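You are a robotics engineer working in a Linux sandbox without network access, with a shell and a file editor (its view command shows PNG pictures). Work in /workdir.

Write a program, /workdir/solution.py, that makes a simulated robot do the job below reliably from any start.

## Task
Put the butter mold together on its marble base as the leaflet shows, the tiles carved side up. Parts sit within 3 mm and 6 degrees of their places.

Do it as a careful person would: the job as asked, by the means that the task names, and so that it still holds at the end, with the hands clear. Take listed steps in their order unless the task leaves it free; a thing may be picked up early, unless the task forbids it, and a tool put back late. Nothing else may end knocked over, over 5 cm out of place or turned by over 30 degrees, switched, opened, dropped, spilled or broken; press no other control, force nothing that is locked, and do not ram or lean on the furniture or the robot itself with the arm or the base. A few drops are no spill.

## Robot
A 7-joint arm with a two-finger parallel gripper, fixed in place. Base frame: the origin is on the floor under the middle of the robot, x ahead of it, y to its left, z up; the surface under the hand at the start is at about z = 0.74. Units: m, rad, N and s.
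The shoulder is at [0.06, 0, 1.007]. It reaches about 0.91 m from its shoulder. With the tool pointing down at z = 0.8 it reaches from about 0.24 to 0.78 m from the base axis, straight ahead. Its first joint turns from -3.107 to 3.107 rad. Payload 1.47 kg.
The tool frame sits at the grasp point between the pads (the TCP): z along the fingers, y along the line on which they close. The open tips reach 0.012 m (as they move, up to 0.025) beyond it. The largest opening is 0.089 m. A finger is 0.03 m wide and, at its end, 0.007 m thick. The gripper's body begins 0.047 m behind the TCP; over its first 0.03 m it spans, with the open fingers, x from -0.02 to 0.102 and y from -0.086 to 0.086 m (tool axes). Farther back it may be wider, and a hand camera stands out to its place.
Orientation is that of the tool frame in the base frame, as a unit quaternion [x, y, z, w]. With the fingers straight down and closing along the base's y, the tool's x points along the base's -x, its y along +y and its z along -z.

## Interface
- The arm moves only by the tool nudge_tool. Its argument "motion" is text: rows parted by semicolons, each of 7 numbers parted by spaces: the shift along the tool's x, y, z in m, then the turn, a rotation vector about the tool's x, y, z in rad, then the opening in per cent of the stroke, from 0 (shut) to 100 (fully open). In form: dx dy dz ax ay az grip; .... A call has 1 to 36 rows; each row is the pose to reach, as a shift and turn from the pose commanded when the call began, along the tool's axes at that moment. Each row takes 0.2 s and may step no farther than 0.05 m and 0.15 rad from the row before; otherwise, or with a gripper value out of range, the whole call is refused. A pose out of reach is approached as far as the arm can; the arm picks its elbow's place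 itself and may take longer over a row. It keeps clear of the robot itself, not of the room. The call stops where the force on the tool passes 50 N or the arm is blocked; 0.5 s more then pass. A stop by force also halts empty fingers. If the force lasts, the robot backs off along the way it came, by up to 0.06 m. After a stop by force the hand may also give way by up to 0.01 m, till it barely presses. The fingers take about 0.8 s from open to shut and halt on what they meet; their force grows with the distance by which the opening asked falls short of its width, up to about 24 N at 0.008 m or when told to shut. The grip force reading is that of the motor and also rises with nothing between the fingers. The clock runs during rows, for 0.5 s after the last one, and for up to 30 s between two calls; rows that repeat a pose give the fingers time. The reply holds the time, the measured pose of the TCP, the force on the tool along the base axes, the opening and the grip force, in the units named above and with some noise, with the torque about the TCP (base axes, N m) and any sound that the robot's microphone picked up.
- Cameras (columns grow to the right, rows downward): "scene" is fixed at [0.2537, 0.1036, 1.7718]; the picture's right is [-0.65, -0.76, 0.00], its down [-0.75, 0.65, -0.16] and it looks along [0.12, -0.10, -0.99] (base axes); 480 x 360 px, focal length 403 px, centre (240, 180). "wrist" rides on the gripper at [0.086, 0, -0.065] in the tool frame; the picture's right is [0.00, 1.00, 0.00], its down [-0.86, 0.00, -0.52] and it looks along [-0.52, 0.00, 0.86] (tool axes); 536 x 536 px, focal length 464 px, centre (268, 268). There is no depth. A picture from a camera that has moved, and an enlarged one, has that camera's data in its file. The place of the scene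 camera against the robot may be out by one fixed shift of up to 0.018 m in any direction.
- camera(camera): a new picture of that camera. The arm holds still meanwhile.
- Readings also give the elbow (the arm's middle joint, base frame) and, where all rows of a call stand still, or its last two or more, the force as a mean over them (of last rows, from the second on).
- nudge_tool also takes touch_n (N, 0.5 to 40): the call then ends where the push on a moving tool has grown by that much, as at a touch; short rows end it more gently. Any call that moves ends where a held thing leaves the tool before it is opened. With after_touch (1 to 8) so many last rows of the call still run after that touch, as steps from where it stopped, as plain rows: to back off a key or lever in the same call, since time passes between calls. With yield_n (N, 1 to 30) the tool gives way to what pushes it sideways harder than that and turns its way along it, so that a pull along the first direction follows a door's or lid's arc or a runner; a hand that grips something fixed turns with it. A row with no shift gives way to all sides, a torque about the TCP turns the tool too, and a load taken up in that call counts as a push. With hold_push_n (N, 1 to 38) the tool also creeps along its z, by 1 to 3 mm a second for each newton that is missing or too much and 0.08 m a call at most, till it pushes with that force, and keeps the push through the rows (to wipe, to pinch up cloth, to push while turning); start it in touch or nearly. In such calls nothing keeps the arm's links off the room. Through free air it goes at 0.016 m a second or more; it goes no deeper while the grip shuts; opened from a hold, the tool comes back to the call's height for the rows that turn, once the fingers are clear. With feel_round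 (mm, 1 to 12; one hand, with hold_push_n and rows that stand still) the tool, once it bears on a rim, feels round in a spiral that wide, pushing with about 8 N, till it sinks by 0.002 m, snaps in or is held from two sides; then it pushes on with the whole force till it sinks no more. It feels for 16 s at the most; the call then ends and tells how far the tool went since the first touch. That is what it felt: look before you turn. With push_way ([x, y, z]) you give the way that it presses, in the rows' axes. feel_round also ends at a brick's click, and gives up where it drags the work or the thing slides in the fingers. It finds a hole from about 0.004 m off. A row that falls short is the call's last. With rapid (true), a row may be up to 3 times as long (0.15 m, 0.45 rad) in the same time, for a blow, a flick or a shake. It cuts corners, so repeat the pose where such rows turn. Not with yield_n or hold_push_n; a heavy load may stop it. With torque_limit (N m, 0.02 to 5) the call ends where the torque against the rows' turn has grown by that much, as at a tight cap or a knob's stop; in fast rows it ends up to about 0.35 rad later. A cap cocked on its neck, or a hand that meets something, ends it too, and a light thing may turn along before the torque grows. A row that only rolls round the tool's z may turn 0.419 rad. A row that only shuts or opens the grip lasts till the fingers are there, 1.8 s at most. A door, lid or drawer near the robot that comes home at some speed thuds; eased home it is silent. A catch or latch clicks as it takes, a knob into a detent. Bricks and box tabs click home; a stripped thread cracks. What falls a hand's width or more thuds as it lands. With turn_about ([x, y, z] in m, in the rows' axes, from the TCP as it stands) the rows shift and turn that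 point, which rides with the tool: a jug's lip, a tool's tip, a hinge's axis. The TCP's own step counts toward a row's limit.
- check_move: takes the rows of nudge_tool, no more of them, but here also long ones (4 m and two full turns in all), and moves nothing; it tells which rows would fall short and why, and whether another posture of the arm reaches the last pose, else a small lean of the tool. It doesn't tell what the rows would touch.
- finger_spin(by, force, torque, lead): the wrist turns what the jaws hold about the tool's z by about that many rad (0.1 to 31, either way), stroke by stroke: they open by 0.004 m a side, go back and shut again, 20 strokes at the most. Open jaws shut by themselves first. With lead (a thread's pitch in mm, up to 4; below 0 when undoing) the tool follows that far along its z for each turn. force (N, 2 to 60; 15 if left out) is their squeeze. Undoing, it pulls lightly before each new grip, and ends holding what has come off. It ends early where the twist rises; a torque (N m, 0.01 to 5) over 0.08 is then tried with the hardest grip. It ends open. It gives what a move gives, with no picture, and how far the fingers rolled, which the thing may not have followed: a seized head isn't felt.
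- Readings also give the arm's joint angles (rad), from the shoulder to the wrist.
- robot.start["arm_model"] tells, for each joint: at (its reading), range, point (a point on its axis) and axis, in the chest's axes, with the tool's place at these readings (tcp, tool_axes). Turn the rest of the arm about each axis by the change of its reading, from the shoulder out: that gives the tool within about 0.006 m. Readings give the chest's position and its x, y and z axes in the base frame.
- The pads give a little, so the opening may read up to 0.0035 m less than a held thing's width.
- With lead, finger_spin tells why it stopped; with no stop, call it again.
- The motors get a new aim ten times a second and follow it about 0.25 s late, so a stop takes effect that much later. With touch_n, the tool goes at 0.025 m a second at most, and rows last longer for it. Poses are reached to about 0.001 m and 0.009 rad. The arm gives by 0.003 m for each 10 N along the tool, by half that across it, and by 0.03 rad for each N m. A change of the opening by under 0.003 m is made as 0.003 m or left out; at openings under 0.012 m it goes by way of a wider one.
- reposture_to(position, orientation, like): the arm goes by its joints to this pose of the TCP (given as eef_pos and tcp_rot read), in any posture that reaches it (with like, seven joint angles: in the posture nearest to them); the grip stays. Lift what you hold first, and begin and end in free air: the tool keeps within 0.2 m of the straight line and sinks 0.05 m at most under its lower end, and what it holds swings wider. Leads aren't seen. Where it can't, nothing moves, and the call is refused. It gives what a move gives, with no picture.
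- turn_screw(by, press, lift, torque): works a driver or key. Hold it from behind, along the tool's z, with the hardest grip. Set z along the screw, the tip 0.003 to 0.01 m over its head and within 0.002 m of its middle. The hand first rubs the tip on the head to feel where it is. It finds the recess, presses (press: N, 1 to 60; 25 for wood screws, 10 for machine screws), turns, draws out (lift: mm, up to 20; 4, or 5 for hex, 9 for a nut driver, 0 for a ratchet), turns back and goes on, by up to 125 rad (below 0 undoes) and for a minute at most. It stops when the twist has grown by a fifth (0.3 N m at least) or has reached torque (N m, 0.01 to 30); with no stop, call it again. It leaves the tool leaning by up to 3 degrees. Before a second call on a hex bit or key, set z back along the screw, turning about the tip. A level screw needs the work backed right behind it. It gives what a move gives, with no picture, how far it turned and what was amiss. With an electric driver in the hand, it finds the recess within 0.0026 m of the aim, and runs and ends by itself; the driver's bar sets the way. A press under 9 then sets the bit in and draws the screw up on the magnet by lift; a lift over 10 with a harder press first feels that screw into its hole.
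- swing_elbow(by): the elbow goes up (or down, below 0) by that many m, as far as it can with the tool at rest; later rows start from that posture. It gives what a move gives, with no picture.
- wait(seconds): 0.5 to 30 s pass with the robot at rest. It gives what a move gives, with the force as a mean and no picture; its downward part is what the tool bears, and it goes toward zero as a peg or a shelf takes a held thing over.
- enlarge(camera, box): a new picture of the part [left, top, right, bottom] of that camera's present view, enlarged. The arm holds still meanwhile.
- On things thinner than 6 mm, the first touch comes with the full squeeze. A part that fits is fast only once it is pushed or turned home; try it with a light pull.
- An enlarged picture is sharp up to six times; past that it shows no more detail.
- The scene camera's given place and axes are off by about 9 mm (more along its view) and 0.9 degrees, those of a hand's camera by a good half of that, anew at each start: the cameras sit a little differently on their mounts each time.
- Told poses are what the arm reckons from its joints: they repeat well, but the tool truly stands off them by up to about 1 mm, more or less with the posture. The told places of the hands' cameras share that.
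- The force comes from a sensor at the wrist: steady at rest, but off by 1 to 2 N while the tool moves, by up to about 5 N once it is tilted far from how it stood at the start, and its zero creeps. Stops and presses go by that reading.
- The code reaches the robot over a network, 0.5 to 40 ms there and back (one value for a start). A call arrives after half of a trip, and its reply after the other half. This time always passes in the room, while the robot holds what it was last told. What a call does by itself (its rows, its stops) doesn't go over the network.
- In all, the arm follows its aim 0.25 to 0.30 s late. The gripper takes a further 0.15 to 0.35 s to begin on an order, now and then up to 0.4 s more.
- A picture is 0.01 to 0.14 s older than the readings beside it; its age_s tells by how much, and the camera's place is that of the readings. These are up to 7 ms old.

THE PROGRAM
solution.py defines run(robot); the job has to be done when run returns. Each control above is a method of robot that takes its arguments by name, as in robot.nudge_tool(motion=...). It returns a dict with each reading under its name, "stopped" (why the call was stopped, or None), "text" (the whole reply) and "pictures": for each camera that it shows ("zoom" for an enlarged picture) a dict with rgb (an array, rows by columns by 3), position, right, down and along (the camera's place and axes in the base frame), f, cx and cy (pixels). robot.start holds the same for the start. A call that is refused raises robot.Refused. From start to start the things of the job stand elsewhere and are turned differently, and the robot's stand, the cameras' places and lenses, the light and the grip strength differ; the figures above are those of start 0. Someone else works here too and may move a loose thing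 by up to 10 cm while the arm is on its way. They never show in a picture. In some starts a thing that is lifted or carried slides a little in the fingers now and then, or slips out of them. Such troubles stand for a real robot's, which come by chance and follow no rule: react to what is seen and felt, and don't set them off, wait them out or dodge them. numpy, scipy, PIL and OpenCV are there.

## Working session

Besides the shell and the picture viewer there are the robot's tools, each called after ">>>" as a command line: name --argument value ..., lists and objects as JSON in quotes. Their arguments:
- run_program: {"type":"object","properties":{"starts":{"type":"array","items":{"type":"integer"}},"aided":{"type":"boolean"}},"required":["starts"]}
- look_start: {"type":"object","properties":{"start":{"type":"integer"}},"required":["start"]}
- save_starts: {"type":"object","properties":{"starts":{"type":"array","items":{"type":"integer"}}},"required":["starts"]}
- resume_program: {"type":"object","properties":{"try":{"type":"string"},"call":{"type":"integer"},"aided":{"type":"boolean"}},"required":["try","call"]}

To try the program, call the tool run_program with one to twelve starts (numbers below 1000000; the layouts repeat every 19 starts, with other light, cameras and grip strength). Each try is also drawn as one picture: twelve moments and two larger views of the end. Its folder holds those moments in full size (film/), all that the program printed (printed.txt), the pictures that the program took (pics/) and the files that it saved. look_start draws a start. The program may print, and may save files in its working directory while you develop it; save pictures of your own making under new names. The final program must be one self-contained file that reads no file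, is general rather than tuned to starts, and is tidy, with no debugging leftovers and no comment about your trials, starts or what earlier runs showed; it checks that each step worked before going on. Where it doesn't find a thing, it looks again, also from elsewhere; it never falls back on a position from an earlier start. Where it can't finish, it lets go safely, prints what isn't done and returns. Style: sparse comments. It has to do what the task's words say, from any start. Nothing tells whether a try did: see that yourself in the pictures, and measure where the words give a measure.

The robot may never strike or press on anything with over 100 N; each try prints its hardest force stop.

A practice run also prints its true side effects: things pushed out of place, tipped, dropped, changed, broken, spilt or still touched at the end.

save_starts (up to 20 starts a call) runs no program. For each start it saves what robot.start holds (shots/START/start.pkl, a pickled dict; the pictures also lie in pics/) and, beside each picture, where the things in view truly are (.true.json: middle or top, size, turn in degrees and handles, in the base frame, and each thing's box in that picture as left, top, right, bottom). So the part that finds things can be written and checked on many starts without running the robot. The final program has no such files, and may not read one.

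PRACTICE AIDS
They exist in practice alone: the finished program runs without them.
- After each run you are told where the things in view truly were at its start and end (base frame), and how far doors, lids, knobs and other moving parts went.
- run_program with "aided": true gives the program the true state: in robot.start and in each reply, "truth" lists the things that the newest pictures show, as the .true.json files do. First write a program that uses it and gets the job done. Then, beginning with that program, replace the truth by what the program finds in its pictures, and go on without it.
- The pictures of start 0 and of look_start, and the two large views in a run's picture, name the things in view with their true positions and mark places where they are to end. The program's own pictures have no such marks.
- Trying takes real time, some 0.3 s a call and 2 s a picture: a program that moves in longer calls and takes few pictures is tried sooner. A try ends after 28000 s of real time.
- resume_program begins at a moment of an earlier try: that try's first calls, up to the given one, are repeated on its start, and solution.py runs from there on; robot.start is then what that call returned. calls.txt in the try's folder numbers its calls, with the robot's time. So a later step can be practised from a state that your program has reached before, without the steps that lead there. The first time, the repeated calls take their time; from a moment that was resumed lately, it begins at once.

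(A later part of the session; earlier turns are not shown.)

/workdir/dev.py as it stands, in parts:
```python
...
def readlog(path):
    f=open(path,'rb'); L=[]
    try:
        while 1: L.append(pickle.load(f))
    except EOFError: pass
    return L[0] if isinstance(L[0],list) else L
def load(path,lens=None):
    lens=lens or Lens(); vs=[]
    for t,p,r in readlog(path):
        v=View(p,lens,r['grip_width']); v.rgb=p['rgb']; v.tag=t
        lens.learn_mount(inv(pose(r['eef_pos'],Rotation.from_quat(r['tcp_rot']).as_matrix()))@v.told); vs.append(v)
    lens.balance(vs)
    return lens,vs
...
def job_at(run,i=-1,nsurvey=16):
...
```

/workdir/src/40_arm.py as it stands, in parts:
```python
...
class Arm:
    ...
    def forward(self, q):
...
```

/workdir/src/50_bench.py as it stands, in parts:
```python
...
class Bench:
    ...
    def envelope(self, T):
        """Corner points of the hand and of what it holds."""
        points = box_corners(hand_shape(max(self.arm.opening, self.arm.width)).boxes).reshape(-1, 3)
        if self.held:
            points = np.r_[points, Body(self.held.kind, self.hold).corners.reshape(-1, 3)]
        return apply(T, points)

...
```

>>> run_program --starts '[124,125,126,127,128,129,130,131,132]'

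```text
start 124: the program ran to its end; ended at 472 s after 239 calls; force stops 0; side effects: none; picture: runs/028_start124/film.png
truly, at the start (base frame, m): marble mold base middle [0.425, -0.045, 0.758], turned -93.0 degrees; carved tile middle [0.675, 0.092, 0.748], turned 131.0 degrees; carved tile middle [0.469, -0.221, 0.748], turned 25.0 degrees; grooved side middle [0.496, 0.205, 0.764], turned -113.0 degrees; grooved side middle [0.286, -0.187, 0.764], turned 96.0 degrees; end board middle [0.493, -0.321, 0.769], turned -112.0 degrees; end board middle [0.478, -0.358, 0.769], turned -112.0 degrees; thin divider middle [0.463, -0.395, 0.769], turned -112.0 degrees; thin divider middle [0.448, -0.432, 0.769], turned -112.0 degrees; pinned clamp middle [0.405, -0.22, 0.755], turned 2.0 degrees; pinned clamp middle [0.526, -0.429, 0.755], turned 81.0 degrees; triple presser middle [0.288, -0.438, 0.769], turned 51.0 degrees; leaflet middle [0.709, -0.226, 0.873], turned -94.0 degrees
truly, at the end (base frame, m): marble mold base middle [0.425, -0.045, 0.758], turned -93.0 degrees; grooved side middle [0.453, -0.046, 0.786], turned -93.0 degrees; grooved side middle [0.397, -0.043, 0.786], turned 87.0 degrees; end board middle [0.429, 0.028, 0.786], turned -93.0 degrees; end board middle [0.421, -0.117, 0.786], turned -93.0 degrees; thin divider middle [0.426, -0.021, 0.786], turned -93.0 degrees; thin divider middle [0.424, -0.068, 0.786], turned -93.0 degrees; pinned clamp middle [0.42, -0.133, 0.807], turned -93.0 degrees; pinned clamp middle [0.429, 0.045, 0.807], turned 87.0 degrees; triple presser middle [0.425, -0.045, 0.804], turned 87.0 degrees; leaflet middle [0.709, -0.226, 0.873], turned -94.0 degrees
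truly, parts that move: red mailer right inner wall turns from 90 (shut) to 0 (open) degrees: 0 at the start, 0 to 0 on the way, 0 at the end; red mailer right outer wall turns from 90 (shut) to 0 (open) degrees: -0 at the start, -0 to -0 on the way, -0 at the end; red mailer right back ear turns from 90 (shut) to 0 (open) degrees: 0 at the start, 0 to 0 on the way, 0 at the end

start 125: the program ran to its end; ended at 502 s after 251 calls; force stops 0; side effects: none; picture: runs/028_start125/film.png
truly, at the start (base frame, m): marble mold base middle [0.438, 0.38, 0.758], turned -42.0 degrees; carved tile middle [0.488, 0.511, 0.748], turned 85.0 degrees; carved tile middle [0.331, 0.236, 0.748], turned 27.0 degrees; end board middle [0.605, 0.249, 0.769], turned -45.0 degrees; end board middle [0.633, 0.221, 0.769], turned -45.0 degrees; thin divider middle [0.662, 0.192, 0.769], turned -45.0 degrees; thin divider middle [0.69, 0.164, 0.769], turned -45.0 degrees; pinned clamp middle [0.582, 0.447, 0.755], turned 159.0 degrees; pinned clamp middle [0.468, 0.155, 0.755], turned 152.0 degrees; triple presser middle [0.571, 0.11, 0.769], turned 114.0 degrees; slotted holder middle [0.676, 0.178, 0.748], turned -45.0 degrees; leaflet middle [0.699, 0.577, 0.873], turned -39.0 degrees
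truly, at the end (base frame, m): marble mold base middle [0.438, 0.38, 0.758], turned -42.0 degrees; grooved side middle [0.457, 0.401, 0.786], turned -42.0 degrees; grooved side middle [0.42, 0.359, 0.786], turned 137.0 degrees; end board middle [0.385, 0.429, 0.786], turned -42.0 degrees; end board middle [0.492, 0.331, 0.786], turned -42.0 degrees; thin divider middle [0.421, 0.396, 0.786], turned -42.0 degrees; thin divider middle [0.456, 0.364, 0.786], turned -42.0 degrees; pinned clamp middle [0.373, 0.44, 0.807], turned 138.0 degrees; pinned clamp middle [0.504, 0.32, 0.807], turned 137.0 degrees; triple presser middle [0.438, 0.38, 0.804], turned 138.0 degrees; leaflet middle [0.699, 0.577, 0.873], turned -39.0 degrees; slotted holder middle [0.676, 0.178, 0.748], turned -45.0 degrees

start 126: the program ran to its end; ended at 510 s after 249 calls; force stops 0; side effects: none; picture: runs/028_start126/film.png
truly, at the start (base frame, m): marble mold base middle [0.407, 0.451, 0.758], turned -117.0 degrees; carved tile middle [0.248, 0.502, 0.748], turned 130.0 degrees; carved tile middle [0.344, 0.654, 0.748], turned 169.0 degrees; carved tile middle [0.294, 0.775, 0.748], turned -51.0 degrees; grooved side middle [0.269, 0.318, 0.764], turned 122.0 degrees; grooved side middle [0.107, 0.543, 0.764], turned 167.0 degrees; end board middle [0.557, 0.338, 0.769], turned -53.0 degrees; end board middle [0.581, 0.306, 0.769], turned -53.0 degrees; thin divider middle [0.605, 0.274, 0.769], turned -53.0 degrees; thin divider middle [0.629, 0.242, 0.769], turned -53.0 degrees; pinned clamp middle [0.608, 0.415, 0.755], turned -9.0 degrees; pinned clamp middle [0.614, 0.172, 0.758], turned 140.0 degrees; triple presser middle [0.448, 0.185, 0.769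], turned 21.0 degrees; slotted holder middle [0.617, 0.258, 0.748], turned -53.0 degrees
truly, at the end (base frame, m): marble mold base middle [0.407, 0.451, 0.758], turned -117.0 degrees; grooved side middle [0.431, 0.438, 0.786], turned -118.0 degrees; grooved side middle [0.383, 0.464, 0.786], turned 62.0 degrees; end board middle [0.44, 0.515, 0.786], turned 62.0 degrees; end board middle [0.373, 0.387, 0.786], turned 62.0 degrees; thin divider middle [0.418, 0.472, 0.786], turned 62.0 degrees; thin divider middle [0.396, 0.43, 0.786], turned 62.0 degrees; pinned clamp middle [0.448, 0.53, 0.807], turned 62.0 degrees; pinned clamp middle [0.365, 0.372, 0.807], turned -118.0 degrees; triple presser middle [0.407, 0.451, 0.804], turned 63.0 degrees; leaflet middle [0.611, 0.626, 0.873], turned -45.0 degrees; slotted holder middle [0.617, 0.258, 0.748], turned -53.0 degrees

start 127: the program ran to its end; ended at 454 s after 232 calls; force stops 0; side effects: none; picture: runs/028_start127/film.png
truly, at the start (base frame, m): marble mold base middle [0.497, 0.027, 0.758], turned -95.0 degrees; carved tile middle [0.614, 0.14, 0.748], turned 107.0 degrees; carved tile middle [0.425, 0.268, 0.748], turned 19.0 degrees; carved tile middle [0.576, 0.234, 0.748], turned 133.0 degrees; grooved side middle [0.312, 0.232, 0.764], turned 70.0 degrees; grooved side middle [0.319, 0.024, 0.764], turned 107.0 degrees; end board middle [0.481, -0.165, 0.769], turned -94.0 degrees; end board middle [0.478, -0.205, 0.769], turned -94.0 degrees; thin divider middle [0.476, -0.245, 0.769], turned -94.0 degrees; thin divider middle [0.473, -0.285, 0.769], turned -94.0 degrees; pinned clamp middle [0.372, -0.118, 0.755], turned 70.0 degrees; pinned clamp middle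 [0.375, -0.383, 0.755], turned -76.0 degrees; triple presser middle [0.353, -0.227, 0.769], turned 96.0 degrees; leaflet middle [0.782, -0.066, 0.873], turned -83.0 degrees
truly, at the end (base frame, m): marble mold base middle [0.497, 0.027, 0.758], turned -95.0 degrees; grooved side middle [0.524, 0.025, 0.786], turned -95.0 degrees; grooved side middle [0.469, 0.03, 0.786], turned 85.0 degrees; end board middle [0.503, 0.099, 0.786], turned -95.0 degrees; end board middle [0.491, -0.045, 0.786], turned -95.0 degrees; thin divider middle [0.499, 0.05, 0.786], turned -95.0 degrees; thin divider middle [0.495, 0.003, 0.786], turned -95.0 degrees; pinned clamp middle [0.505, 0.116, 0.807], turned 85.0 degrees; pinned clamp middle [0.489, -0.061, 0.807], turned -95.0 degrees; triple presser middle [0.497, 0.027, 0.804], turned 85.0 degrees; leaflet middle [0.782, -0.066, 0.873], turned -83.0 degrees; slotted holder middle [0.475, -0.263, 0.748], turned -94.0 degrees
truly, parts that move: red mailer right inner wall turns from 90 (shut) to 0 (open) degrees: 0 at the start, 0 to 0 on the way, 0 at the end

start 128: the program ran to its end; ended at 537 s after 262 calls; force stops 0; side effects: none; picture: runs/028_start128/film.png
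truly, at the start (base frame, m): marble mold base middle [0.465, -0.052, 0.758], turned -80.0 degrees; carved tile middle [0.597, -0.129, 0.748], turned -29.0 degrees; carved tile middle [0.584, 0.103, 0.748], turned 84.0 degrees; carved tile middle [0.52, 0.17, 0.748], turned -168.0 degrees; grooved side middle [0.428, 0.215, 0.764], turned 90.0 degrees; grooved side middle [0.327, 0.088, 0.764], turned 82.0 degrees; end board middle [0.508, -0.233, 0.769], turned -95.0 degrees; end board middle [0.504, -0.273, 0.769], turned -95.0 degrees; thin divider middle [0.501, -0.313, 0.769], turned -95.0 degrees; thin divider middle [0.497, -0.352, 0.769], turned -95.0 degrees; pinned clamp middle [0.621, -0.319, 0.755], turned 112.0 degrees; pinned clamp middle [0.709, -0.332, 0.755], turned 157.0 degrees; triple presser middle [0.354, -0.301, 0.769], turned 144.0 degrees
truly, at the end (base frame, m): marble mold base middle [0.465, -0.052, 0.758], turned -80.0 degrees; grooved side middle [0.493, -0.048, 0.786], turned -80.0 degrees; grooved side middle [0.438, -0.057, 0.786], turned 100.0 degrees; end board middle [0.454, 0.019, 0.786], turned -80.0 degrees; end board middle [0.478, -0.124, 0.786], turned -80.0 degrees; thin divider middle [0.47, -0.076, 0.786], turned -80.0 degrees; thin divider middle [0.462, -0.029, 0.786], turned -80.0 degrees; pinned clamp middle [0.48, -0.14, 0.807], turned 100.0 degrees; pinned clamp middle [0.451, 0.035, 0.807], turned -80.0 degrees; triple presser middle [0.466, -0.053, 0.804], turned 100.0 degrees; leaflet middle [0.798, -0.038, 0.873], turned -97.0 degrees; slotted holder middle [0.499, -0.331, 0.748], turned -95.0 degrees
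truly, parts that move: red mailer right inner wall turns from 90 (shut) to 0 (open) degrees: 0 at the start, 0 to 0 on the way, 0 at the end; red mailer right wall top turns from 90 (shut) to 0 (open) degrees: 0 at the start, 0 to 0 on the way, 0 at the end; red mailer right outer wall turns from 90 (shut) to 0 (open) degrees: -0 at the start, -0 to -0 on the way, -0 at the end

start 129: the program ran to its end; ended at 500 s after 259 calls; force stops 0; side effects: none; picture: runs/028_start129/film.png
truly, at the start (base frame, m): marble mold base middle [0.322, 0.4, 0.758], turned -49.0 degrees; carved tile middle [0.212, 0.603, 0.748], turned 11.0 degrees; carved tile middle [0.21, 0.304, 0.748], turned -161.0 degrees; carved tile middle [0.275, 0.795, 0.748], turned -9.0 degrees; grooved side middle [0.067, 0.468, 0.764], turned -27.0 degrees; grooved side middle [0.342, 0.579, 0.764], turned -52.0 degrees; end board middle [0.512, 0.292, 0.769], turned -32.0 degrees; end board middle [0.546, 0.271, 0.769], turned -32.0 degrees; thin divider middle [0.58, 0.25, 0.769], turned -32.0 degrees; thin divider middle [0.613, 0.228, 0.769], turned -32.0 degrees; pinned clamp middle [0.507, 0.063, 0.755], turned -127.0 degrees; pinned clamp middle [0.498, 0.191, 0.755], turned -160.0 degrees; triple presser middle [0.417, 0.15, 0.769], turned -23.0 degrees; slotted holder middle [0.597, 0.239, 0.748], turned -32.0 degrees; leaflet middle [0.537, 0.605, 0.873], turned -41.0 degrees
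truly, at the end (base frame, m): marble mold base middle [0.322, 0.4, 0.758], turned -49.0 degrees; grooved side middle [0.301, 0.382, 0.786], turned 131.0 degrees; grooved side middle [0.343, 0.418, 0.786], turned -49.0 degrees; end board middle [0.274, 0.454, 0.786], turned -49.0 degrees; end board middle [0.37, 0.346, 0.786], turned -49.0 degrees; thin divider middle [0.306, 0.418, 0.786], turned -49.0 degrees; thin divider middle [0.338, 0.382, 0.786], turned -49.0 degrees; pinned clamp middle [0.263, 0.467, 0.807], turned 132.0 degrees; pinned clamp middle [0.381, 0.333, 0.807], turned 132.0 degrees; triple presser middle [0.323, 0.4, 0.804], turned -49.0 degrees; leaflet middle [0.537, 0.605, 0.873], turned -41.0 degrees; slotted holder middle [0.596, 0.24, 0.748], turned -32.0 degrees
truly, parts that move: red mailer right inner wall turns from 90 (shut) to 0 (open) degrees: 0 at the start, 0 to 0 on the way, 0 at the end

start 130: the program ran to its end; ended at 520 s after 253 calls; force stops 0; side effects: none; picture: runs/028_start130/film.png
truly, at the start (base frame, m): marble mold base middle [0.412, 0.45, 0.758], turned -127.0 degrees; carved tile middle [0.259, 0.728, 0.748], turned -151.0 degrees; carved tile middle [0.359, 0.591, 0.748], turned -103.0 degrees; carved tile middle [0.261, 0.532, 0.748], turned -51.0 degrees; grooved side middle [0.185, 0.526, 0.764], turned 139.0 degrees; grooved side middle [0.301, 0.305, 0.764], turned 128.0 degrees; end board middle [0.52, 0.266, 0.769], turned -62.0 degrees; end board middle [0.538, 0.231, 0.769], turned -62.0 degrees; thin divider middle [0.557, 0.196, 0.769], turned -62.0 degrees; thin divider middle [0.576, 0.16, 0.769], turned -62.0 degrees; pinned clamp middle [0.661, 0.056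, 0.755], turned -49.0 degrees; pinned clamp middle [0.677, 0.254, 0.755], turned -106.0 degrees; triple presser middle [0.491, 0.353, 0.769], turned 56.0 degrees; slotted holder middle [0.566, 0.178, 0.748], turned -62.0 degrees
truly, at the end (base frame, m): marble mold base middle [0.412, 0.45, 0.758], turned -127.0 degrees; grooved side middle [0.39, 0.467, 0.786], turned 53.0 degrees; grooved side middle [0.434, 0.434, 0.786], turned -127.0 degrees; end board middle [0.455, 0.508, 0.786], turned 53.0 degrees; end board middle [0.368, 0.392, 0.786], turned 53.0 degrees; thin divider middle [0.426, 0.469, 0.786], turned 53.0 degrees; thin divider middle [0.398, 0.431, 0.786], turned 54.0 degrees; pinned clamp middle [0.359, 0.379, 0.807], turned -127.0 degrees; pinned clamp middle [0.465, 0.522, 0.807], turned -127.0 degrees; triple presser middle [0.412, 0.45, 0.804], turned 53.0 degrees; leaflet middle [0.65, 0.59, 0.873], turned -52.0 degrees
truly, parts that move: red mailer right inner wall turns from 90 (shut) to 0 (open) degrees: 0 at the start, 0 to 0 on the way, 0 at the end; red mailer right wall top turns from 90 (shut) to 0 (open) degrees: 0 at the start, 0 to 0 on the way, 0 at the end

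start 131: the program ran to its end; ended at 479 s after 254 calls; force stops 0; side effects: none; picture: runs/028_start131/film.png
truly, at the start (base frame, m): marble mold base middle [0.333, 0.489, 0.758], turned -48.0 degrees; carved tile middle [0.274, 0.764, 0.748], turned 169.0 degrees; carved tile middle [0.267, 0.403, 0.748], turned 120.0 degrees; carved tile middle [0.371, 0.641, 0.748], turned 140.0 degrees; grooved side middle [0.134, 0.751, 0.764], turned -34.0 degrees; grooved side middle [0.101, 0.519, 0.764], turned 108.0 degrees; end board middle [0.475, 0.318, 0.769], turned -40.0 degrees; end board middle [0.506, 0.292, 0.769], turned -40.0 degrees; thin divider middle [0.536, 0.267, 0.769], turned -40.0 degrees; thin divider middle [0.567, 0.241, 0.769], turned -40.0 degrees; pinned clamp middle [0.453, 0.581, 0.755], turned -128.0 degrees; pinned clamp middle [0.554, 0.455, 0.755], turned 35.0 degrees; triple presser middle [0.375, 0.223, 0.769], turned 76.0 degrees; slotted holder middle [0.552, 0.254, 0.748], turned -40.0 degrees
truly, at the end (base frame, m): marble mold base middle [0.333, 0.489, 0.758], turned -48.0 degrees; grooved side middle [0.354, 0.507, 0.786], turned -48.0 degrees; grooved side middle [0.313, 0.47, 0.786], turned 132.0 degrees; end board middle [0.285, 0.542, 0.786], turned -48.0 degrees; end board middle [0.382, 0.435, 0.786], turned -48.0 degrees; thin divider middle [0.349, 0.471, 0.786], turned -48.0 degrees; thin divider middle [0.318, 0.506, 0.786], turned -48.0 degrees; pinned clamp middle [0.274, 0.555, 0.807], turned 132.0 degrees; pinned clamp middle [0.393, 0.422, 0.807], turned -48.0 degrees; triple presser middle [0.333, 0.489, 0.804], turned 132.0 degrees; leaflet middle [0.555, 0.716, 0.873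], turned -47.0 degrees

start 132: the program ran to its end; ended at 463 s after 245 calls; force stops 1, the hardest at 78 N; side effects: none; picture: runs/028_start132/film.png
truly, at the start (base frame, m): marble mold base middle [0.311, 0.38, 0.758], turned -46.0 degrees; carved tile middle [0.377, 0.575, 0.748], turned -136.0 degrees; carved tile middle [0.351, 0.649, 0.748], turned -71.0 degrees; carved tile middle [0.435, 0.455, 0.748], turned 67.0 degrees; grooved side middle [0.168, 0.712, 0.764], turned 123.0 degrees; grooved side middle [0.117, 0.576, 0.764], turned -37.0 degrees; end board middle [0.567, 0.388, 0.769], turned -32.0 degrees; end board middle [0.601, 0.368, 0.769], turned -32.0 degrees; thin divider middle [0.635, 0.347, 0.769], turned -32.0 degrees; thin divider middle [0.669, 0.326, 0.769], turned -32.0 degrees; pinned clamp middle [0.51, 0.264, 0.755], turned 144.0 degrees; pinned clamp middle [0.444, 0.215, 0.755], turned -84.0 degrees; triple presser middle [0.581, 0.149, 0.769], turned -166.0 degrees
truly, at the end (base frame, m): marble mold base middle [0.311, 0.38, 0.758], turned -46.0 degrees; grooved side middle [0.331, 0.399, 0.786], turned -46.0 degrees; grooved side middle [0.291, 0.361, 0.786], turned 134.0 degrees; end board middle [0.261, 0.433, 0.786], turned -47.0 degrees; end board middle [0.361, 0.327, 0.786], turned -47.0 degrees; thin divider middle [0.295, 0.396, 0.786], turned -47.0 degrees; thin divider middle [0.328, 0.363, 0.786], turned -47.0 degrees; pinned clamp middle [0.25, 0.444, 0.807], turned 134.0 degrees; pinned clamp middle [0.372, 0.316, 0.807], turned -47.0 degrees; triple presser middle [0.312, 0.379, 0.804], turned -47.0 degrees; leaflet middle [0.622, 0.641, 0.873], turned -49.0 degrees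; slotted holder middle [0.651, 0.336, 0.748], turned -31.0 degrees
truly, parts that move: red mailer right inner wall turns from 90 (shut) to 0 (open) degrees: 0 at the start, 0 to 0 on the way, 0 at the end
```

```bash
cd /workdir && N=12 python3 sm.py 028 | cut -c1-260; grep -n -B14 -A12 "stopped:" runs/028_start132/notes.txt | cut -c1-330
```

```text
== 028_start127 takes 13 felt til,sid elbow 1 seen 0.61 pinch 0.65 seat 0.82 multi 1 wall 764 MB325 
    side[36] inland 72 [10. 0. 13.2]
    side[42] inland 65 [10. 0. 13.6]
    clamp[70] inland 11 [10. 0. 15.5]
    clamp[75] seen [-0.3 0.3 -0.3 -0.1 0.4 -0.9] 0.61
    [77] found clamp [ 376.1 -383.6 755.7] up [-0. -0. 1.] 0.97
    clamp[78] seen [ 0.4 1.2 -0.3 -1.6 0.2 13.1] 0.63
    clamp[79] inland 9 [ 0. 0. 13.3]
    presser[84] inland 30 [20. 0. 12.6]
== 028_start131 takes 14 felt sid,sid seen 0.85 pinch 0.71 elbow 3 seat 0.7 multi 1 wall 821 MB345 
    tile[23] inland 7 [ 0. 0. 35.9]
    [26] tile [273.5 764. 747.9] seat None cost 3.0 lean 30 > 30 +z +z w41 t 125.9
    tile[31] inland 35 [21.1 21.3 12.2]
    side[37] inland 40 [21.1 21.3 12.8]
    [41] side [133. 749.8 764.8] seat 1 cost 0.6 lean 15 > 15 +z +z w13 t 225.1
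    side[42] approach stopped [0. 0.3 0. ] [2.2 1.2 1.2]
    [42] side [132.7 750. 764.6] seat 1 cost 0.8 lean 15 > 15 +z +z w13 t 236.3
    presser[87] inland 58 [35.1 35.6 29.7]
== 028_start126 takes 13 felt end,cla elbow 4 seen 0.73 pinch 0.38 seat 0.76 multi 1 mold 0.62 wall 876 MB316 
    tile[23] hold 0.08 0.12 wide [-0.1 0.1 -5. 0.3 -8.3 0.4] 0.77 0.75
    tile[23] SLID
    [26] tile [291.9 774.9 747.8] seat None cost 3.0 lean 30 > 30 +z +z w41 t 137.9
    [32] found tile [278.1 544.4 748.5] up [ 0. -0. 1.] 1.0
    side[39] inland 65 [42.4 42.5 35.5]
    side[44] inland 20 [ 7.1 7.1 13.6]
    clamp[72] pinch 12.1 [-0.3 -0. 0.3 0. -0.7 0.6] 0.38 76
    clamp[73] hold 0.45 0.36 wide [ -0.3 -0.2 -3.4 -0.6 -53. -0.7] 0.72 0.82
    clamp[73] SLID
    presser[87] inland 33 [21.2 21.2 13.6]
    presser[88] hold 0.3 0.12 wide [ 0. 0. -3.6 1.2 -1.4 1.1] 0.85 0.82
    presser[88] SLID
== 028_start124 takes 12 felt sid,end,div elbow 4 seen 0.72 pinch 0.73 seat 0.77 multi 2 wall 854 MB345 
    tile[27] inland 88 [80. -0. 12.5]
    tile[28] hold 0.06 0.05 wide [ 0.1 0.1 -4.1 0.6 -7.9 0.5] 0.94 0.94
    tile[28] SLID
    side[33] inland 45 [40. -0. 11.4]
    side[39] SLID
    presser[81] inland 44 [40. -0. 13.2]
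    presser[82] hold 0.58 0.7 wide [-0.1 -0. -3.3 0.6 1.6 -1.8] 0.93 0.89
    presser[82] SLID
== 028_start132 takes 12 felt til,til,sid,pre,pre,pre elbow 6 seen 0.83 pinch 0.63 seat 0.85 multi 0 wall 921 MB324 
    side[33] inland 41 [28.2 28.4 12.5]
    side[34] hold 0.14 0.15 wide [ 0.2 -0.1 -4.7 0.2 3.4 -0.2] 0.74 0.68
    side[34] SLID
    side[39] hold 0.1 0.21 wide [-0.2 0.1 -8.4 -0.2 -5.1 -1. ] 0.68 0.58
    side[39] SLID
    clamp[67] inland 66 [42.2 42.6 43.9]
    presser[78] inland 17 [ 7. 7.1 14. ]
== 028_start125 takes 13 felt til,til,til,sid,cla seen 0.65 pinch 0.6 seat 0.76 multi 2 elbow 1 wall 881 MB331 
    tile[22] inland 78 [49.4 49.6 36.3]
    side[41] inland 15 [ 7.1 7.1 13.5]
    clamp[69] seen [ 0.1 -0. -0.5 -0.3 -0.1 0.2] 0.67
    [73] found clamp [468.4 154.9 755.8] up [-0. -0. 1.] 1.0
    clamp[74] seen [ 0.1 -0.2 -0.7 -0.4 -0.5 -1.7] 0.65
    clamp[75] inland 40 [28.2 28.3 18.7]
== 028_start129 takes 13 felt til,end,end,end elbow 5 seen 0.77 pinch 0.75 seat 0.78 multi 1 mold 0.58 wall 938 MB312 
    tile[23] inland 67 [42.5 42.4 35.8]
    [27] tile [274.4 794.5 747.9] seat None cost 3.0 lean 30 > 30 +z +z w41 t 131.6
    side[44] inland 51 [35.4 35.3 35.9]
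    clamp[81] inland 27 [14.2 14.1 12.8]
    presser[86] inland 29 [14.2 14.1 12.7]
== 028_start128 takes 15 felt sid,div,cla elbow 7 seen -1.25 pinch 0.69 seat 0.8 multi 1 wall 930 MB325 
    tile[22] approach stopped [ 0.1 -0.1 -0.1] [1.3 0.1 5.7]
    tile[23] seen [ -0.8 6.2 0. -1.1 -0.1 135.6] -1.25
    [27] found tile [ 585.8 -186.2 748.1] up [-0. -0. 1.] 0.97
    side[40] inland 54 [50. -0.2 35.8]
    side[41] hold 0.19 0.06 wide [-0.1 -0. -6.2 -0.5 8.3 0.2] 0.59 0.48
    side[41] SLID
    side[47] hold 0.24 0.06 wide [-0.1 0. -3.5 0.2 2. 0.2] 0.72 0.67
    side[47] SLID
    clamp[70] seen [-1.4 0.4 -1.4 -0.2 -1.4 5.1] 0.54
    [74] found clamp [ 619.9 -318.7 754.9] up [-0. -0. 1.] 0.84
    clamp[75] seen [-3.4 0.6 -0.6 0.1 0.2 8. ] 0.67
    clamp[76] pinch 12.0 [ 3.5 -0. 0.8 -0.2 4.2 0.3] 0.83 92
== 028_start130 takes 13 felt til,til,end,div,div,div,div seen 0.7 pinch 0.68 seat 0.82 multi 1 elbow 3 mold 0.52 wall 964 MB325 
    [26] tile [258.1 728.5 747.1] seat 1 cost 1.4 lean 15 > 15 +z +z w41 t 128.8
    side[34] inland 52 [35.3 35.4 36.6]
    side[39] stopped: stopped in row 9: the held thing left the tool; the commanded pose is now the measured one [0.6 0. 0.1] 0.0
    [43] found side [157.7 523.1 764.1] up [-0. 0. 1.] 0.9
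    end[57] hold 0.15 0.0 wide [ 0.1 -0. -6.6 -0.4 5.5 0. ] 0.91 0.91
    end[57] SLID
    divider[62] pinch 4.8 [-2.1 0.2 -0.6 -1.9 -1.2 0.1] 0.77 105
    clamp[76] SLID
    [78] clamp [660.6 56.1 755.1] seat 0 cost 1.7 lean -15 > -15 +z +z w68 t 460.3
```

```bash
cd /workdir && grep -n "" runs/028_start132/notes.txt | cut -c1-200 | sed -n '1,40p;108,150p'; tail -32 runs/028_start132/calls.txt
```

```text
1:[-1]   elbow [ 2.   1.6 -2.6  2.7  1.3  1.4 -0.9] [ 1.4  0.6 -2.4  2.   0.9  2.1 -0.5]
2:[0]   elbow [ 2.1  1.8 -2.6  2.7  1.4  1.8 -1. ] [ 0.5 -1.1  0.   2.7  0.   0.7 -0. ]
3:[8]   elbow [ 1.8 -0.  -0.8  2.1  0.2  1.2 -2.2] [ 1.  -0.1 -0.1  2.   0.2  1.3 -2.2]
4:[12]   elbow [ 0.2 -0.1  0.8  2.2 -0.   0.9  0.6] [ 1.  -0.1  0.   2.1 -0.1  1.   0.7]
5:[13]   elbow [ 0.9 -0.   0.5  1.9 -0.8  1.6  2. ] [ 1.3 -0.   0.2  1.8 -0.8  1.7  1.9]
6:[15] lens [ 1.5 -1.6 -4.6 10.   4.6 -4.8] [309.8 380.9 739.6]
7:[15]   found side [165.7 710.9 766.9] up [ 0. -0.  1.] 0.91
8:[15]   found side [114.9 576.7 764.5] up [-0.  0.  1.] 0.71
9:[15]   found presser [581.7 150.4 767.4] up [-0.  0.  1.] 0.86
10:[15]   found end [601.1 370.1 767.9] up [ 0. -0.  1.] 0.94
11:[15]   found end [566.3 390.8 768.3] up [-0. -0.  1.] 0.92
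12:[15]   found divider [634.9 349.6 768.4] up [ 0. -0.  1.] 0.88
13:[15]   found divider [669.6 328.6 767.9] up [ 0. -0.  1.] 0.86
14:[15]   found tile [433.8 457.  748. ] up [ 0. -0.  1.] 0.95
15:[15]   found tile [348.7 648.8 749.3] up [ 0. -0.  1.] 0.89
16:[15]   found tile [374.9 576.4 748.1] up [ 0. -0.  1.] 0.88
17:[15]   found clamp [509.9 265.9 754.3] up [ 0. -0.  1.] 0.88
18:[15]   found clamp [443.4 215.8 754.5] up [0. 0. 1.] 0.85
19:[15]   found side [165.8 711.6 765.9] up [ 0. -0.  1.] 0.96
20:[15]   found side [114.8 576.5 764.6] up [-0.  0.  1.] 0.9
21:[15]   found presser [581.6 150.5 767.9] up [0. 0. 1.] 0.92
22:[15]   found end [600.5 369.9 768.5] up [ 0. -0.  1.] 0.95
23:[15]   found end [565.8 390.7 768.9] up [ 0. -0.  1.] 0.93
24:[15]   found divider [669.3 328.3 768.1] up [ 0. -0.  1.] 0.93
25:[15]   found divider [634.7 349.1 768.4] up [ 0. -0.  1.] 0.91
26:[15]   found tile [433.9 457.1 747.8] up [-0. -0.  1.] 0.98
27:[15]   found tile [374.8 576.5 748.2] up [0. 0. 1.] 0.95
28:[15]   found tile [348.8 649.3 748.8] up [ 0. -0.  1.] 0.94
29:[15]   found clamp [443.6 216.  754.3] up [-0.  0.  1.] 0.95
30:[15]   found clamp [510.  265.9 753.9] up [ 0. -0.  1.] 0.94
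31:[15] tile [374.8 576.5 748.2] seat 1 cost 0.3 lean 0 > -0 +z +z w41 t 69.2
32:[16]   seen [ 0.1 -0.3 -0.   0.2 -0.9 -1.6] 0.9
33:[17]   pinch 40.8 [-0.1 -0.1 -0.1  0.5 -1.3  0.1] 0.72 118
34:[18]   steer [ -0.3   0.4 -53.3] [ 0.1  0.  -0.2]
35:[19]   steer [-0.   0.  -0.4] [ 0.1 -0.  -0.3]
36:[19]   down 0.9 [-0.1 -0.5  0.7]
37:[20]   seated 0.96 0.93 1 free [  0.1  -0.4   1.  -20.5  -8.4   6.8]  0.97
38:[20] tile [433.9 457.1 747.8] seat 0 cost 0.4 lean -0 > -0 +z +z w41 t 120.9
39:[21]   seen [ 0.6  0.1  0.5  0.7  0.  -1.9] 0.96
40:[22]   pinch 40.8 [-0.1 -0.3 -0.2  0.8 -2.5  0.8] 0.97 122
108:[63]   steer [-0.1 -0.3 -0.1] [-0.5  0.2 -0.1]
109:[64]   steer [-0.1 -0.1 -0.4] [ 0.4 -0.  -0.1]
110:[64]   down 0.4 [0.3 0.3 0.2]
111:[65]   seated 1.0 0.88 1 free [ 0.9  0.1 -2.6 -2.   2.6  1.5]  1.0
112:[65] clamp [443.6 216.  754.3] seat 0 cost 0.3 lean -0 > -0 +z +z w12 t 352.1
113:[66]   seen [-0.8  0.2  0.3 -0.4  1.  -2.5] 0.94
114:[67]   pinch 12.1 [-0.2 -0.1  0.1  0.3 -0.5  0.1] 0.83 86
115:[67]   inland 66 [42.2 42.6 43.9]
116:[68]   steer [  0.4   0.2 -36.5] [ 0.5 -0.1  0.3]
117:[69]   steer [ 0.4 -0.1  0.8] [ 0.  -0.3  0.4]
118:[70]   steer [ 0.3 -0.1 -0.4] [ 0.1 -0.3 -0.1]
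119:[70]   down 0.3 [-0.1  0.1  0.5]
120:[71]   seated 0.94 0.86 1 free [ -0.    0.1  -0.1  22.7 -19.7   5.5]  0.92
121:[71] clamp [510.  265.9 753.9] seat 1 cost 0.3 lean 0 > -0 +z +z w12 t 380.1
122:[72]   seen [-1.3  0.4  0.6 -0.3  1.4  3.6] 0.83
123:[73]   pinch 12.1 [-0.  -0.1  0.3  0.2  2.   1. ] 0.88 84
124:[74]   steer [  0.5   1.1 -36.4] [-0.2  0.2 -0.2]
125:[75]   steer [0.4 0.1 0.3] [-0.2  0.2 -0.3]
126:[75]   down 0.5 [0.2 0.1 0.4]
127:[76]   seated 0.89 0.86 1 free [-0.  -0.4 -0.2 -9.8 -4.4  2.3]  0.89
128:[76] presser [581.6 150.5 767.9] seat 0 cost 0.1 lean 0 > -0 +z +z w22 t 401.6
129:[77]   seen [-1.8  0.4  0.5  2.2  0.5  0.2] 0.89
130:[78]   pinch 21.9 [ 0.1 -0.2  0.5 -5.8 -0.6  3.1] 0.8 230
131:[78]   inland 17 [ 7.   7.1 14. ]
132:[78]   elbow [ 0.5  0.   0.5  2.2 -0.   1.  -1.3] [ 0.9 -0.   0.1  2.1 -0.   1.1 -1.3]
133:[79]   steer [  0.2   0.3 -36.3] [ 0.   0.1 -0.2]
134:[80]   steer [0.3 0.2 0.7] [ 0.1  0.1 -0.1]
135:[80]   down 6.3 [ 0.1 -0.3 -1.1]
136:[80]   felt 0 [0.4 0.4 3.1] 
137:[80]   down 5.8 [ 0.4 -0.4  1.1]
138:[80]   felt 1 [ 1.9 -0.1  2.3] 
139:[80]   down 5.6 [ 0.1 -0.2  0.6]
140:[80]   felt 2 [-0.2  0.8  0.4] it sank and bears again, or is held from two sides; 
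141:[80]   down 5.6 [ 0.4  0.3 -1. ]
142:[81]   seated 0.93 0.77 1 free [-1.2  0.4 -0.6  2.2  9.3 -7.8]  0.96
143:[82] wall 921 {'cam': 82, 'move': 619, 'n': 165, 'sim': 463} MB 324
214 400.1 s nudge_tool
215 401.6 s nudge_tool
216 401.6 s camera
217 409.6 s nudge_tool
218 409.6 s camera
219 414.0 s nudge_tool
220 415.4 s nudge_tool
221 415.4 s camera
222 416.4 s nudge_tool
223 421.4 s nudge_tool
224 422.3 s nudge_tool
225 423.6 s reposture_to
226 424.7 s nudge_tool
227 424.7 s camera
228 427.3 s nudge_tool
229 427.3 s camera
230 430.9 s nudge_tool
231 435.8 s nudge_tool
232 436.7 s nudge_tool
233 437.9 s nudge_tool
234 442.8 s nudge_tool
235 443.7 s nudge_tool
236 444.9 s nudge_tool
237 451.6 s nudge_tool
238 452.6 s nudge_tool
239 453.9 s nudge_tool
240 455.0 s nudge_tool
241 456.5 s nudge_tool
242 456.5 s camera
243 461.0 s nudge_tool
244 461.0 s camera
245 462.8 s nudge_tool
```

```bash
cd /workdir && head -16 runs/028_start132/calls.txt; cat > /tmp/a.py <<'E'
exec(open('dev.py').read())
st=pickle.load(open('runs/028_start132/start.pkl','rb'))
print({k:st[k] for k in ('eef_pos','tcp_rot','joint angles','elbow')})
L=readlog('runs/028_start132/log.pkl')
for t,p,r in L[:3]: print({k:r[k] for k in ('time','eef_pos','joint angles','elbow','force','stopped')})
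import glob
for r in sorted(glob.glob('runs/02[5-8]_*')):
    st=pickle.load(open(r+'/start.pkl','rb')); print(r,np.array(st['eef_pos']),np.array(st['joint angles']), [l[:100] for l in open(r+'/notes.txt') if l.startswith('[-1]')])
E
python3 /tmp/a.py
```

```text
1 7.3 s nudge_tool
2 8.3 s nudge_tool
3 10.6 s reposture_to
4 13.1 s nudge_tool
5 13.1 s camera
6 14.9 s nudge_tool
7 15.8 s nudge_tool
8 21.0 s reposture_to
9 22.1 s nudge_tool
10 22.1 s camera
11 23.9 s nudge_tool
12 23.9 s camera
13 25.6 s nudge_tool
14 25.6 s camera
15 27.4 s nudge_tool
16 27.4 s camera
{'eef_pos': [0.4626, -0.0228, 1.0076], 'tcp_rot': [-0.001, 1.0, -0.001, -0.001], 'joint angles': [1.424, 1.096, -2.056, 2.094, 0.915, 1.702, 2.304], 'elbow': [0.1428, 0.24, 1.163]}
{'time': 13.1, 'eef_pos': [0.3997, 0.0382, 1.1009], 'joint angles': [1.805, 1.689, -2.613, 2.707, 1.386, 1.663, -0.949], 'elbow': [0.017, 0.294, 1.017], 'force': [0.7, -0.8, 1.3], 'stopped': None}
{'time': 22.1, 'eef_pos': [0.3553, 0.1676, 1.0998], 'joint angles': [0.51, -1.148, 0.005, 2.854, 0.016, 0.585, -0.012], 'elbow': [-0.155, -0.1201, 1.1751], 'force': [1.1, -0.6, 1.2], 'stopped': None}
{'time': 23.9, 'eef_pos': [0.2662, 0.2697, 1.1], 'joint angles': [0.846, -1.152, 0.066, 2.855, 0.126, 0.586, -0.084], 'elbow': [-0.1058, -0.1819, 1.1739], 'force': [1.4, -0.7, 0.7], 'stopped': None}
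runs/025_start106 [0.39 0.03 1.08] [ 1.38 -0.91 -0.79  2.14 -0.59  1.71 -2.4 ] []
runs/025_start107 [0.45 0.11 1.01] [ 1.67 -0.7  -1.1   2.14 -0.62  1.41 -2.34] []
runs/025_start108 [ 0.36 -0.17  1.09] [-0.63 -0.45  0.1   2.12  0.04  1.47  2.6 ] []
runs/025_start109 [ 0.46 -0.06  1.  ] [-1.67 -0.87  1.12  2.13  0.76  1.51  2.33] []
runs/025_start110 [0.37 0.16 1.  ] [ 1.22 -0.55 -0.63  2.35 -0.33  1.27 -2.37] []
runs/025_start111 [0.12 0.38 1.07] [ 1.41 -0.33  0.    2.08  0.    1.39 -1.73] []
runs/025_start112 [0.07 0.38 1.04] [ 1.54 -0.35  0.01  2.18  0.01  1.31 -1.59] []
runs/025_start113 [0.41 0.35 1.05] [ 0.76  0.04  0.03  1.77 -0.    1.33 -2.36] []
runs/025_start120 [ 0.45 -0.09  1.05] [-1.7  -0.77  1.05  2.01  0.65  1.58  2.34] []
runs/026_start107 [0.45 0.11 1.01] [ 1.67 -0.7  -1.1   2.14 -0.62  1.41 -2.34] []
runs/026_start113 [0.41 0.35 1.05] [ 0.76  0.04  0.03  1.77 -0.    1.33 -2.36] []
runs/026_start80 [ 0.32 -0.36  0.99] [-0.91 -0.09 -0.04  2.08 -0.    1.15  2.19] []
runs/026_start84 [ 0.45 -0.09  0.99] [-1.75 -0.88  1.13  2.15  0.78  1.5   2.26] []
runs/026_start90 [0.45 0.09 1.03] [ 1.64 -0.73 -1.07  2.09 -0.63  1.48 -2.38] []
runs/026_start99 [0.45 0.1  1.  ] [ 1.66 -0.71 -1.1   2.14 -0.63  1.41 -2.34] []
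runs/027_start114 [ 0.45 -0.29  1.01] [-0.57  0.03 -0.06  1.89  0.    1.23  2.51] []
runs/027_start115 [0.4  0.06 1.07] [ 1.44 -0.84 -0.84  2.15 -0.58  1.62 -2.37] []
runs/027_start116 [0.39 0.05 1.05] [ 1.41 -0.9  -0.83  2.21 -0.62  1.62 -2.37] []
runs/027_start117 [0.23 0.36 1.04] [ 1.15 -0.28 -0.02  2.12 -0.01  1.31 -2.01] []
runs/027_start118 [ 0.25 -0.39  1.  ] [-1.13 -0.14 -0.    2.1   0.    1.18  2.01] []
runs/027_start119 [ 0.44 -0.14  0.99] [-0.78 -0.27  0.39  2.24  0.11  1.16  2.7 ] []
runs/027_start121 [ 0.49 -0.2   1.09] [-0.42 -0.01 -0.02  1.71  0.    1.44  2.7 ] []
runs/027_start122 [ 0.37 -0.2   1.08] [-0.64 -0.38  0.06  2.1   0.02  1.42  2.55] []
runs/027_start123 [ 0.26 -0.35  0.98] [-1.03 -0.25 -0.02  2.25 -0.    1.14  2.09] []
runs/028_start124 [0.51 0.02 1.03] [ 1.62 -0.54 -1.29  1.93 -0.53  1.41 -2.66] []
runs/028_start125 [0.42 0.33 1.03] [ 0.72  0.03  0.03  1.81 -0.    1.3  -2.39] []
runs/028_start126 [0.45 0.09 1.09] [ 1.62 -0.63 -1.    1.92 -0.52  1.6  -2.44] []
runs/028_start127 [0.44 0.14 1.04] [ 1.64 -0.58 -1.02  2.07 -0.5   1.42 -2.35] []
runs/028_start128 [0.4  0.05 1.05] [ 1.42 -0.87 -0.85  2.2  -0.61  1.6  -2.37] []
runs/028_start129 [0.3  0.31 0.99] [ 0.9  -0.27  0.01  2.25  0.    1.16 -2.23] []
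runs/028_start130 [0.37 0.14 1.09] [ 1.22 -0.56 -0.57  2.1  -0.29  1.53 -2.41] []
runs/028_start131 [0.4  0.23 1.06] [ 0.86 -0.24 -0.24  2.01 -0.06  1.36 -2.5 ] []
runs/028_start132 [ 0.46 -0.02  1.01] [ 1.42  1.1  -2.06  2.09  0.92  1.7   2.3 ] ['[-1]   elbow [ 2.   1.6 -2.6  2.7  1.3  1.4 -0.9] [ 1.4  0.6 -2.4  2.   0.9  2.1 -0.5]\n']
```

View /workdir/runs/028_start132/film.png

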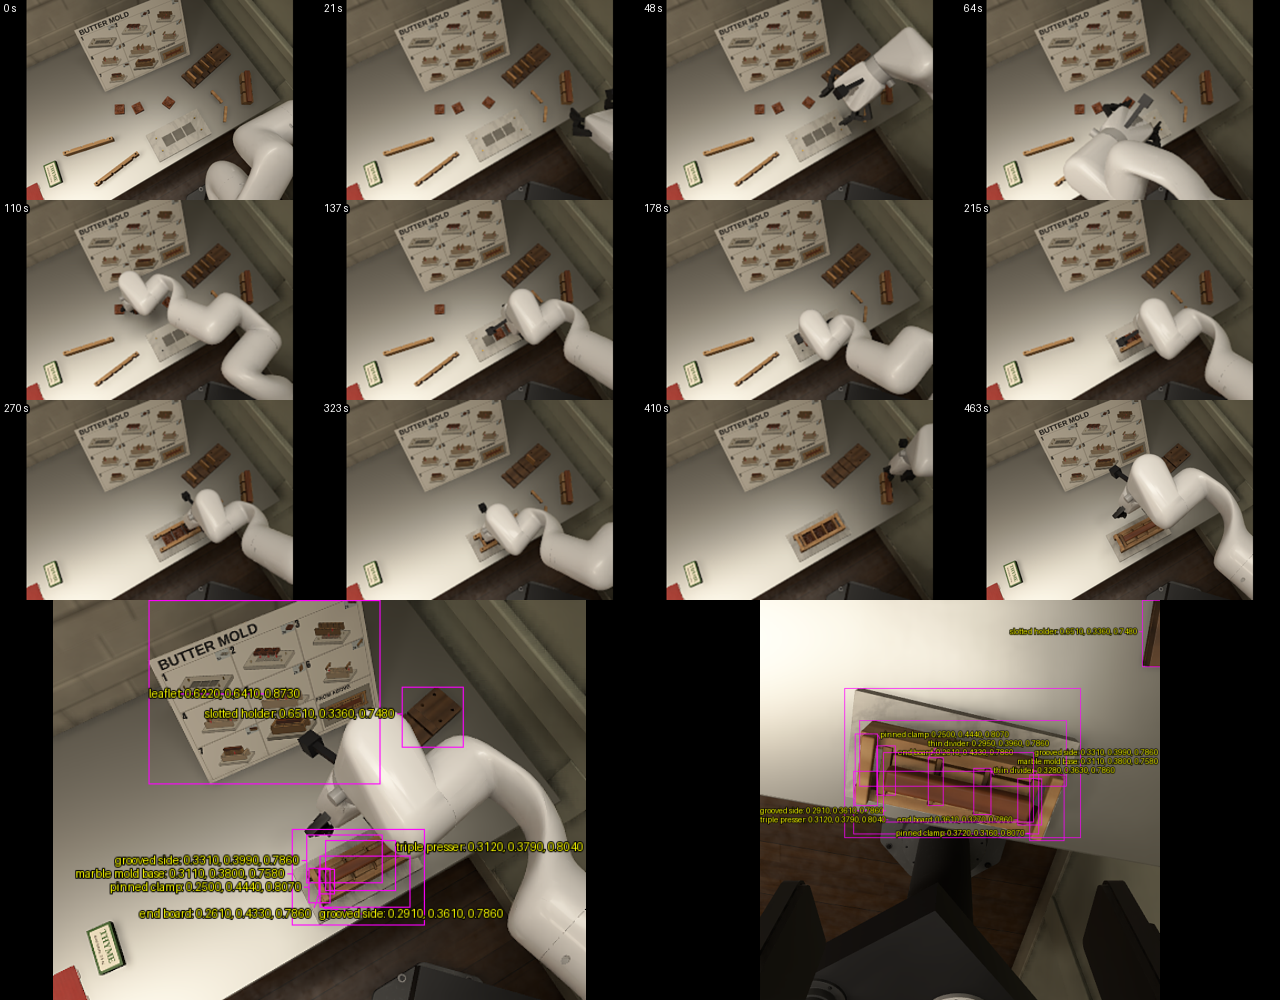

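```bash
cd /workdir && cat > solution.py <<'E'
def run(robot):
    print(robot.start["text"][:900])
    robot.camera(camera="scene")
    robot.camera(camera="wrist")
E
cat > /tmp/a.py <<'E'
exec(open('dev.py').read())
j,vs=job_at('028_start132',16)
print(j.planner.floor.walls,j.planner.floor.front)
T=j.arm.forward(np.array([1.4,0.6,-2.4,2.0,0.9,2.1,-0.5]))[0]; print(T)
for n,o in j.planner.floor.walls: print((j.envelope(T)@n).max()-o, (j.envelope(vs[0].tool)@n).max()-o)
import glob
for r in sorted(glob.glob('runs/02[5-8]_*')):
    j,vs=job_at(r[5:],16)
    print(r,[[int(1000*((j.envelope(v.tool)@n).max()-o)) for v in vs[:16]] for n,o in j.planner.floor.walls], [l.split(']')[0][1:] for l in open(r+'/notes.txt') if 'elbow' in l and int(l.split(']')[0][1:])<16])
E
python3 /tmp/a.py
```

```text
[(array([ 0.71, -0.7 ,  0.  ]), np.float64(0.41397152769531315))] (array([-0.7 , -0.71,  0.  ]), np.float64(-0.40269347484571527))
[[ 0.92 -0.37  0.14  0.39]
 [-0.37 -0.69  0.62 -0.06]
 [-0.13 -0.62 -0.77  1.13]
 [ 0.    0.    0.    1.  ]]
0.04960866422338506 -0.10424970292631108
runs/025_start106 [[-146, -231, -334, -449, -491, -520, -409, -271, -151, -398, -198, -404, -393, -391, -476, -359]] ['8', '15']
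runs/025_start107 [[-121, -224, -339, -384, -419, -466, -395, -266, -136, -360, -161, -367, -346, -353, -436, -318]] ['8', '15']
runs/025_start108 [[-146, -233, -340, -448, -485, -518, -412, -274, -153, -401, -201, -406, -393, -395, -479, -363]] ['7', '8', '12']
runs/025_start109 [[-197, -285, -393, -497, -536, -568, -466, -327, -205, -376, -179, -383, -381, -359, -456, -344]] ['0', '1', '8', '13']
runs/025_start110 [[-131, -237, -350, -389, -424, -471, -403, -279, -146, -395, -193, -394, -368, -383, -462, -347]] ['9', '12', '15']
runs/025_start111 [[-453, -414, -329, -214, -123, -136, -258, -399, -490, -371, -489, -406, -397, -416, -213, -414]] []
runs/025_start112 [[-369, -333, -281, -166, -67, -83, -210, -344, -416, -335, -450, -373, -355, -383, -181, -384]] []
runs/025_start113 [[-94, -190, -306, -371, -410, -452, -374, -233, -111, -371, -170, -374, -349, -362, -443, -326]] ['12']
runs/025_start120 [[-183, -266, -367, -483, -527, -557, -443, -306, -186, -374, -174, -377, -378, -355, -454, -345]] ['1', '8', '13']
runs/026_start107 [[-121, -224, -339, -384, -418, -464, -395, -266, -136, -361, -162, -366, -345, -353, -436, -318]] ['8']
runs/026_start113 [[-98, -194, -310, -378, -416, -456, -377, -236, -115, -372, -173, -375, -353, -364, -445, -329]] ['12']
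runs/026_start80 [[-167, -260, -375, -458, -496, -533, -443, -302, -179, -366, -165, -373, -364, -356, -443, -330]] ['8', '13', '15']
runs/026_start84 [[-139, -225, -331, -442, -480, -512, -405, -267, -146, -368, -169, -374, -366, -361, -448, -334]] ['1', '8', '12', '13']
runs/026_start90 [[-537, -500, -398, -288, -201, -210, -332, -472, -572, -337, -445, -346, -371, -369, -169, -364]] ['12', '13']
runs/026_start99 [[-472, -417, -301, -203, -125, -127, -245, -380, -498, -328, -443, -354, -363, -370, -163, -362]] ['9', '10', '12', '13', '15']
runs/027_start114 [[-161, -253, -367, -454, -489, -528, -435, -294, -173, -385, -184, -390, -378, -377, -461, -346]] ['8', '12', '13']
runs/027_start115 [[-119, -221, -335, -383, -419, -465, -394, -263, -134, -418, -214, -416, -388, -404, -483, -367]] ['8', '12']
runs/027_start116 [[-123, -225, -340, -384, -419, -466, -395, -268, -137, -456, -251, -452, -418, -442, -519, -406]] ['8', '15']
runs/027_start117 [[-456, -417, -345, -229, -135, -150, -273, -414, -497, -358, -476, -393, -386, -404, -202, -401]] ['8', '13']
runs/027_start118 [[-146, -233, -342, -447, -486, -519, -414, -275, -155, -361, -161, -369, -362, -350, -439, -325]] ['7', '8', '13', '15']
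runs/027_start119 [[-114, -216, -331, -377, -412, -457, -387, -259, -129, -388, -185, -388, -361, -377, -456, -340]] ['8', '12']
runs/027_start121 [[-155, -255, -370, -423, -459, -503, -431, -297, -171, -412, -213, -413, -389, -402, -484, -367]] ['8', '12', '15']
runs/027_start122 [[-135, -221, -327, -440, -479, -509, -399, -262, -142, -368, -167, -374, -366, -362, -446, -331]] ['7', '8', '12', '13']
runs/027_start123 [[-169, -262, -378, -459, -496, -533, -445, -304, -183, -416, -216, -421, -404, -409, -493, -375]] ['8', '12', '13']
runs/028_start124 [[-551, -456, -345, -255, -203, -195, -297, -419, -560, -404, -518, -422, -440, -444, -239, -436]] ['3', '4', '12', '13']
runs/028_start125 [[-487, -448, -339, -233, -147, -154, -275, -413, -520, -348, -464, -380, -383, -393, -187, -386]] []
runs/028_start126 [[-105, -202, -318, -380, -418, -459, -385, -245, -124, -359, -158, -362, -344, -350, -434, -317]] ['8', '15']
runs/028_start127 [[-473, -420, -305, -207, -126, -129, -248, -383, -501, -367, -485, -399, -396, -410, -205, -404]] ['12']
runs/028_start128 [[-533, -495, -394, -285, -197, -207, -328, -468, -570, -339, -447, -349, -374, -373, -172, -371]] ['9', '10', '12', '13']
runs/028_start129 [[-101, -199, -315, -374, -411, -454, -382, -244, -120, -394, -192, -392, -367, -382, -461, -345]] ['12', '13']
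runs/028_start130 [[-123, -215, -330, -415, -452, -490, -397, -256, -135, -402, -202, -405, -386, -391, -475, -358]] []
runs/028_start131 [[-63, -163, -279, -331, -367, -411, -339, -206, -79, -392, -189, -390, -359, -379, -454, -341]] []
runs/028_start132 [[-104, -203, -320, -379, -415, -458, -385, -246, -123, -385, -184, -383, -359, -373, -453, -336]] ['-1', '0', '8', '12', '13']
```

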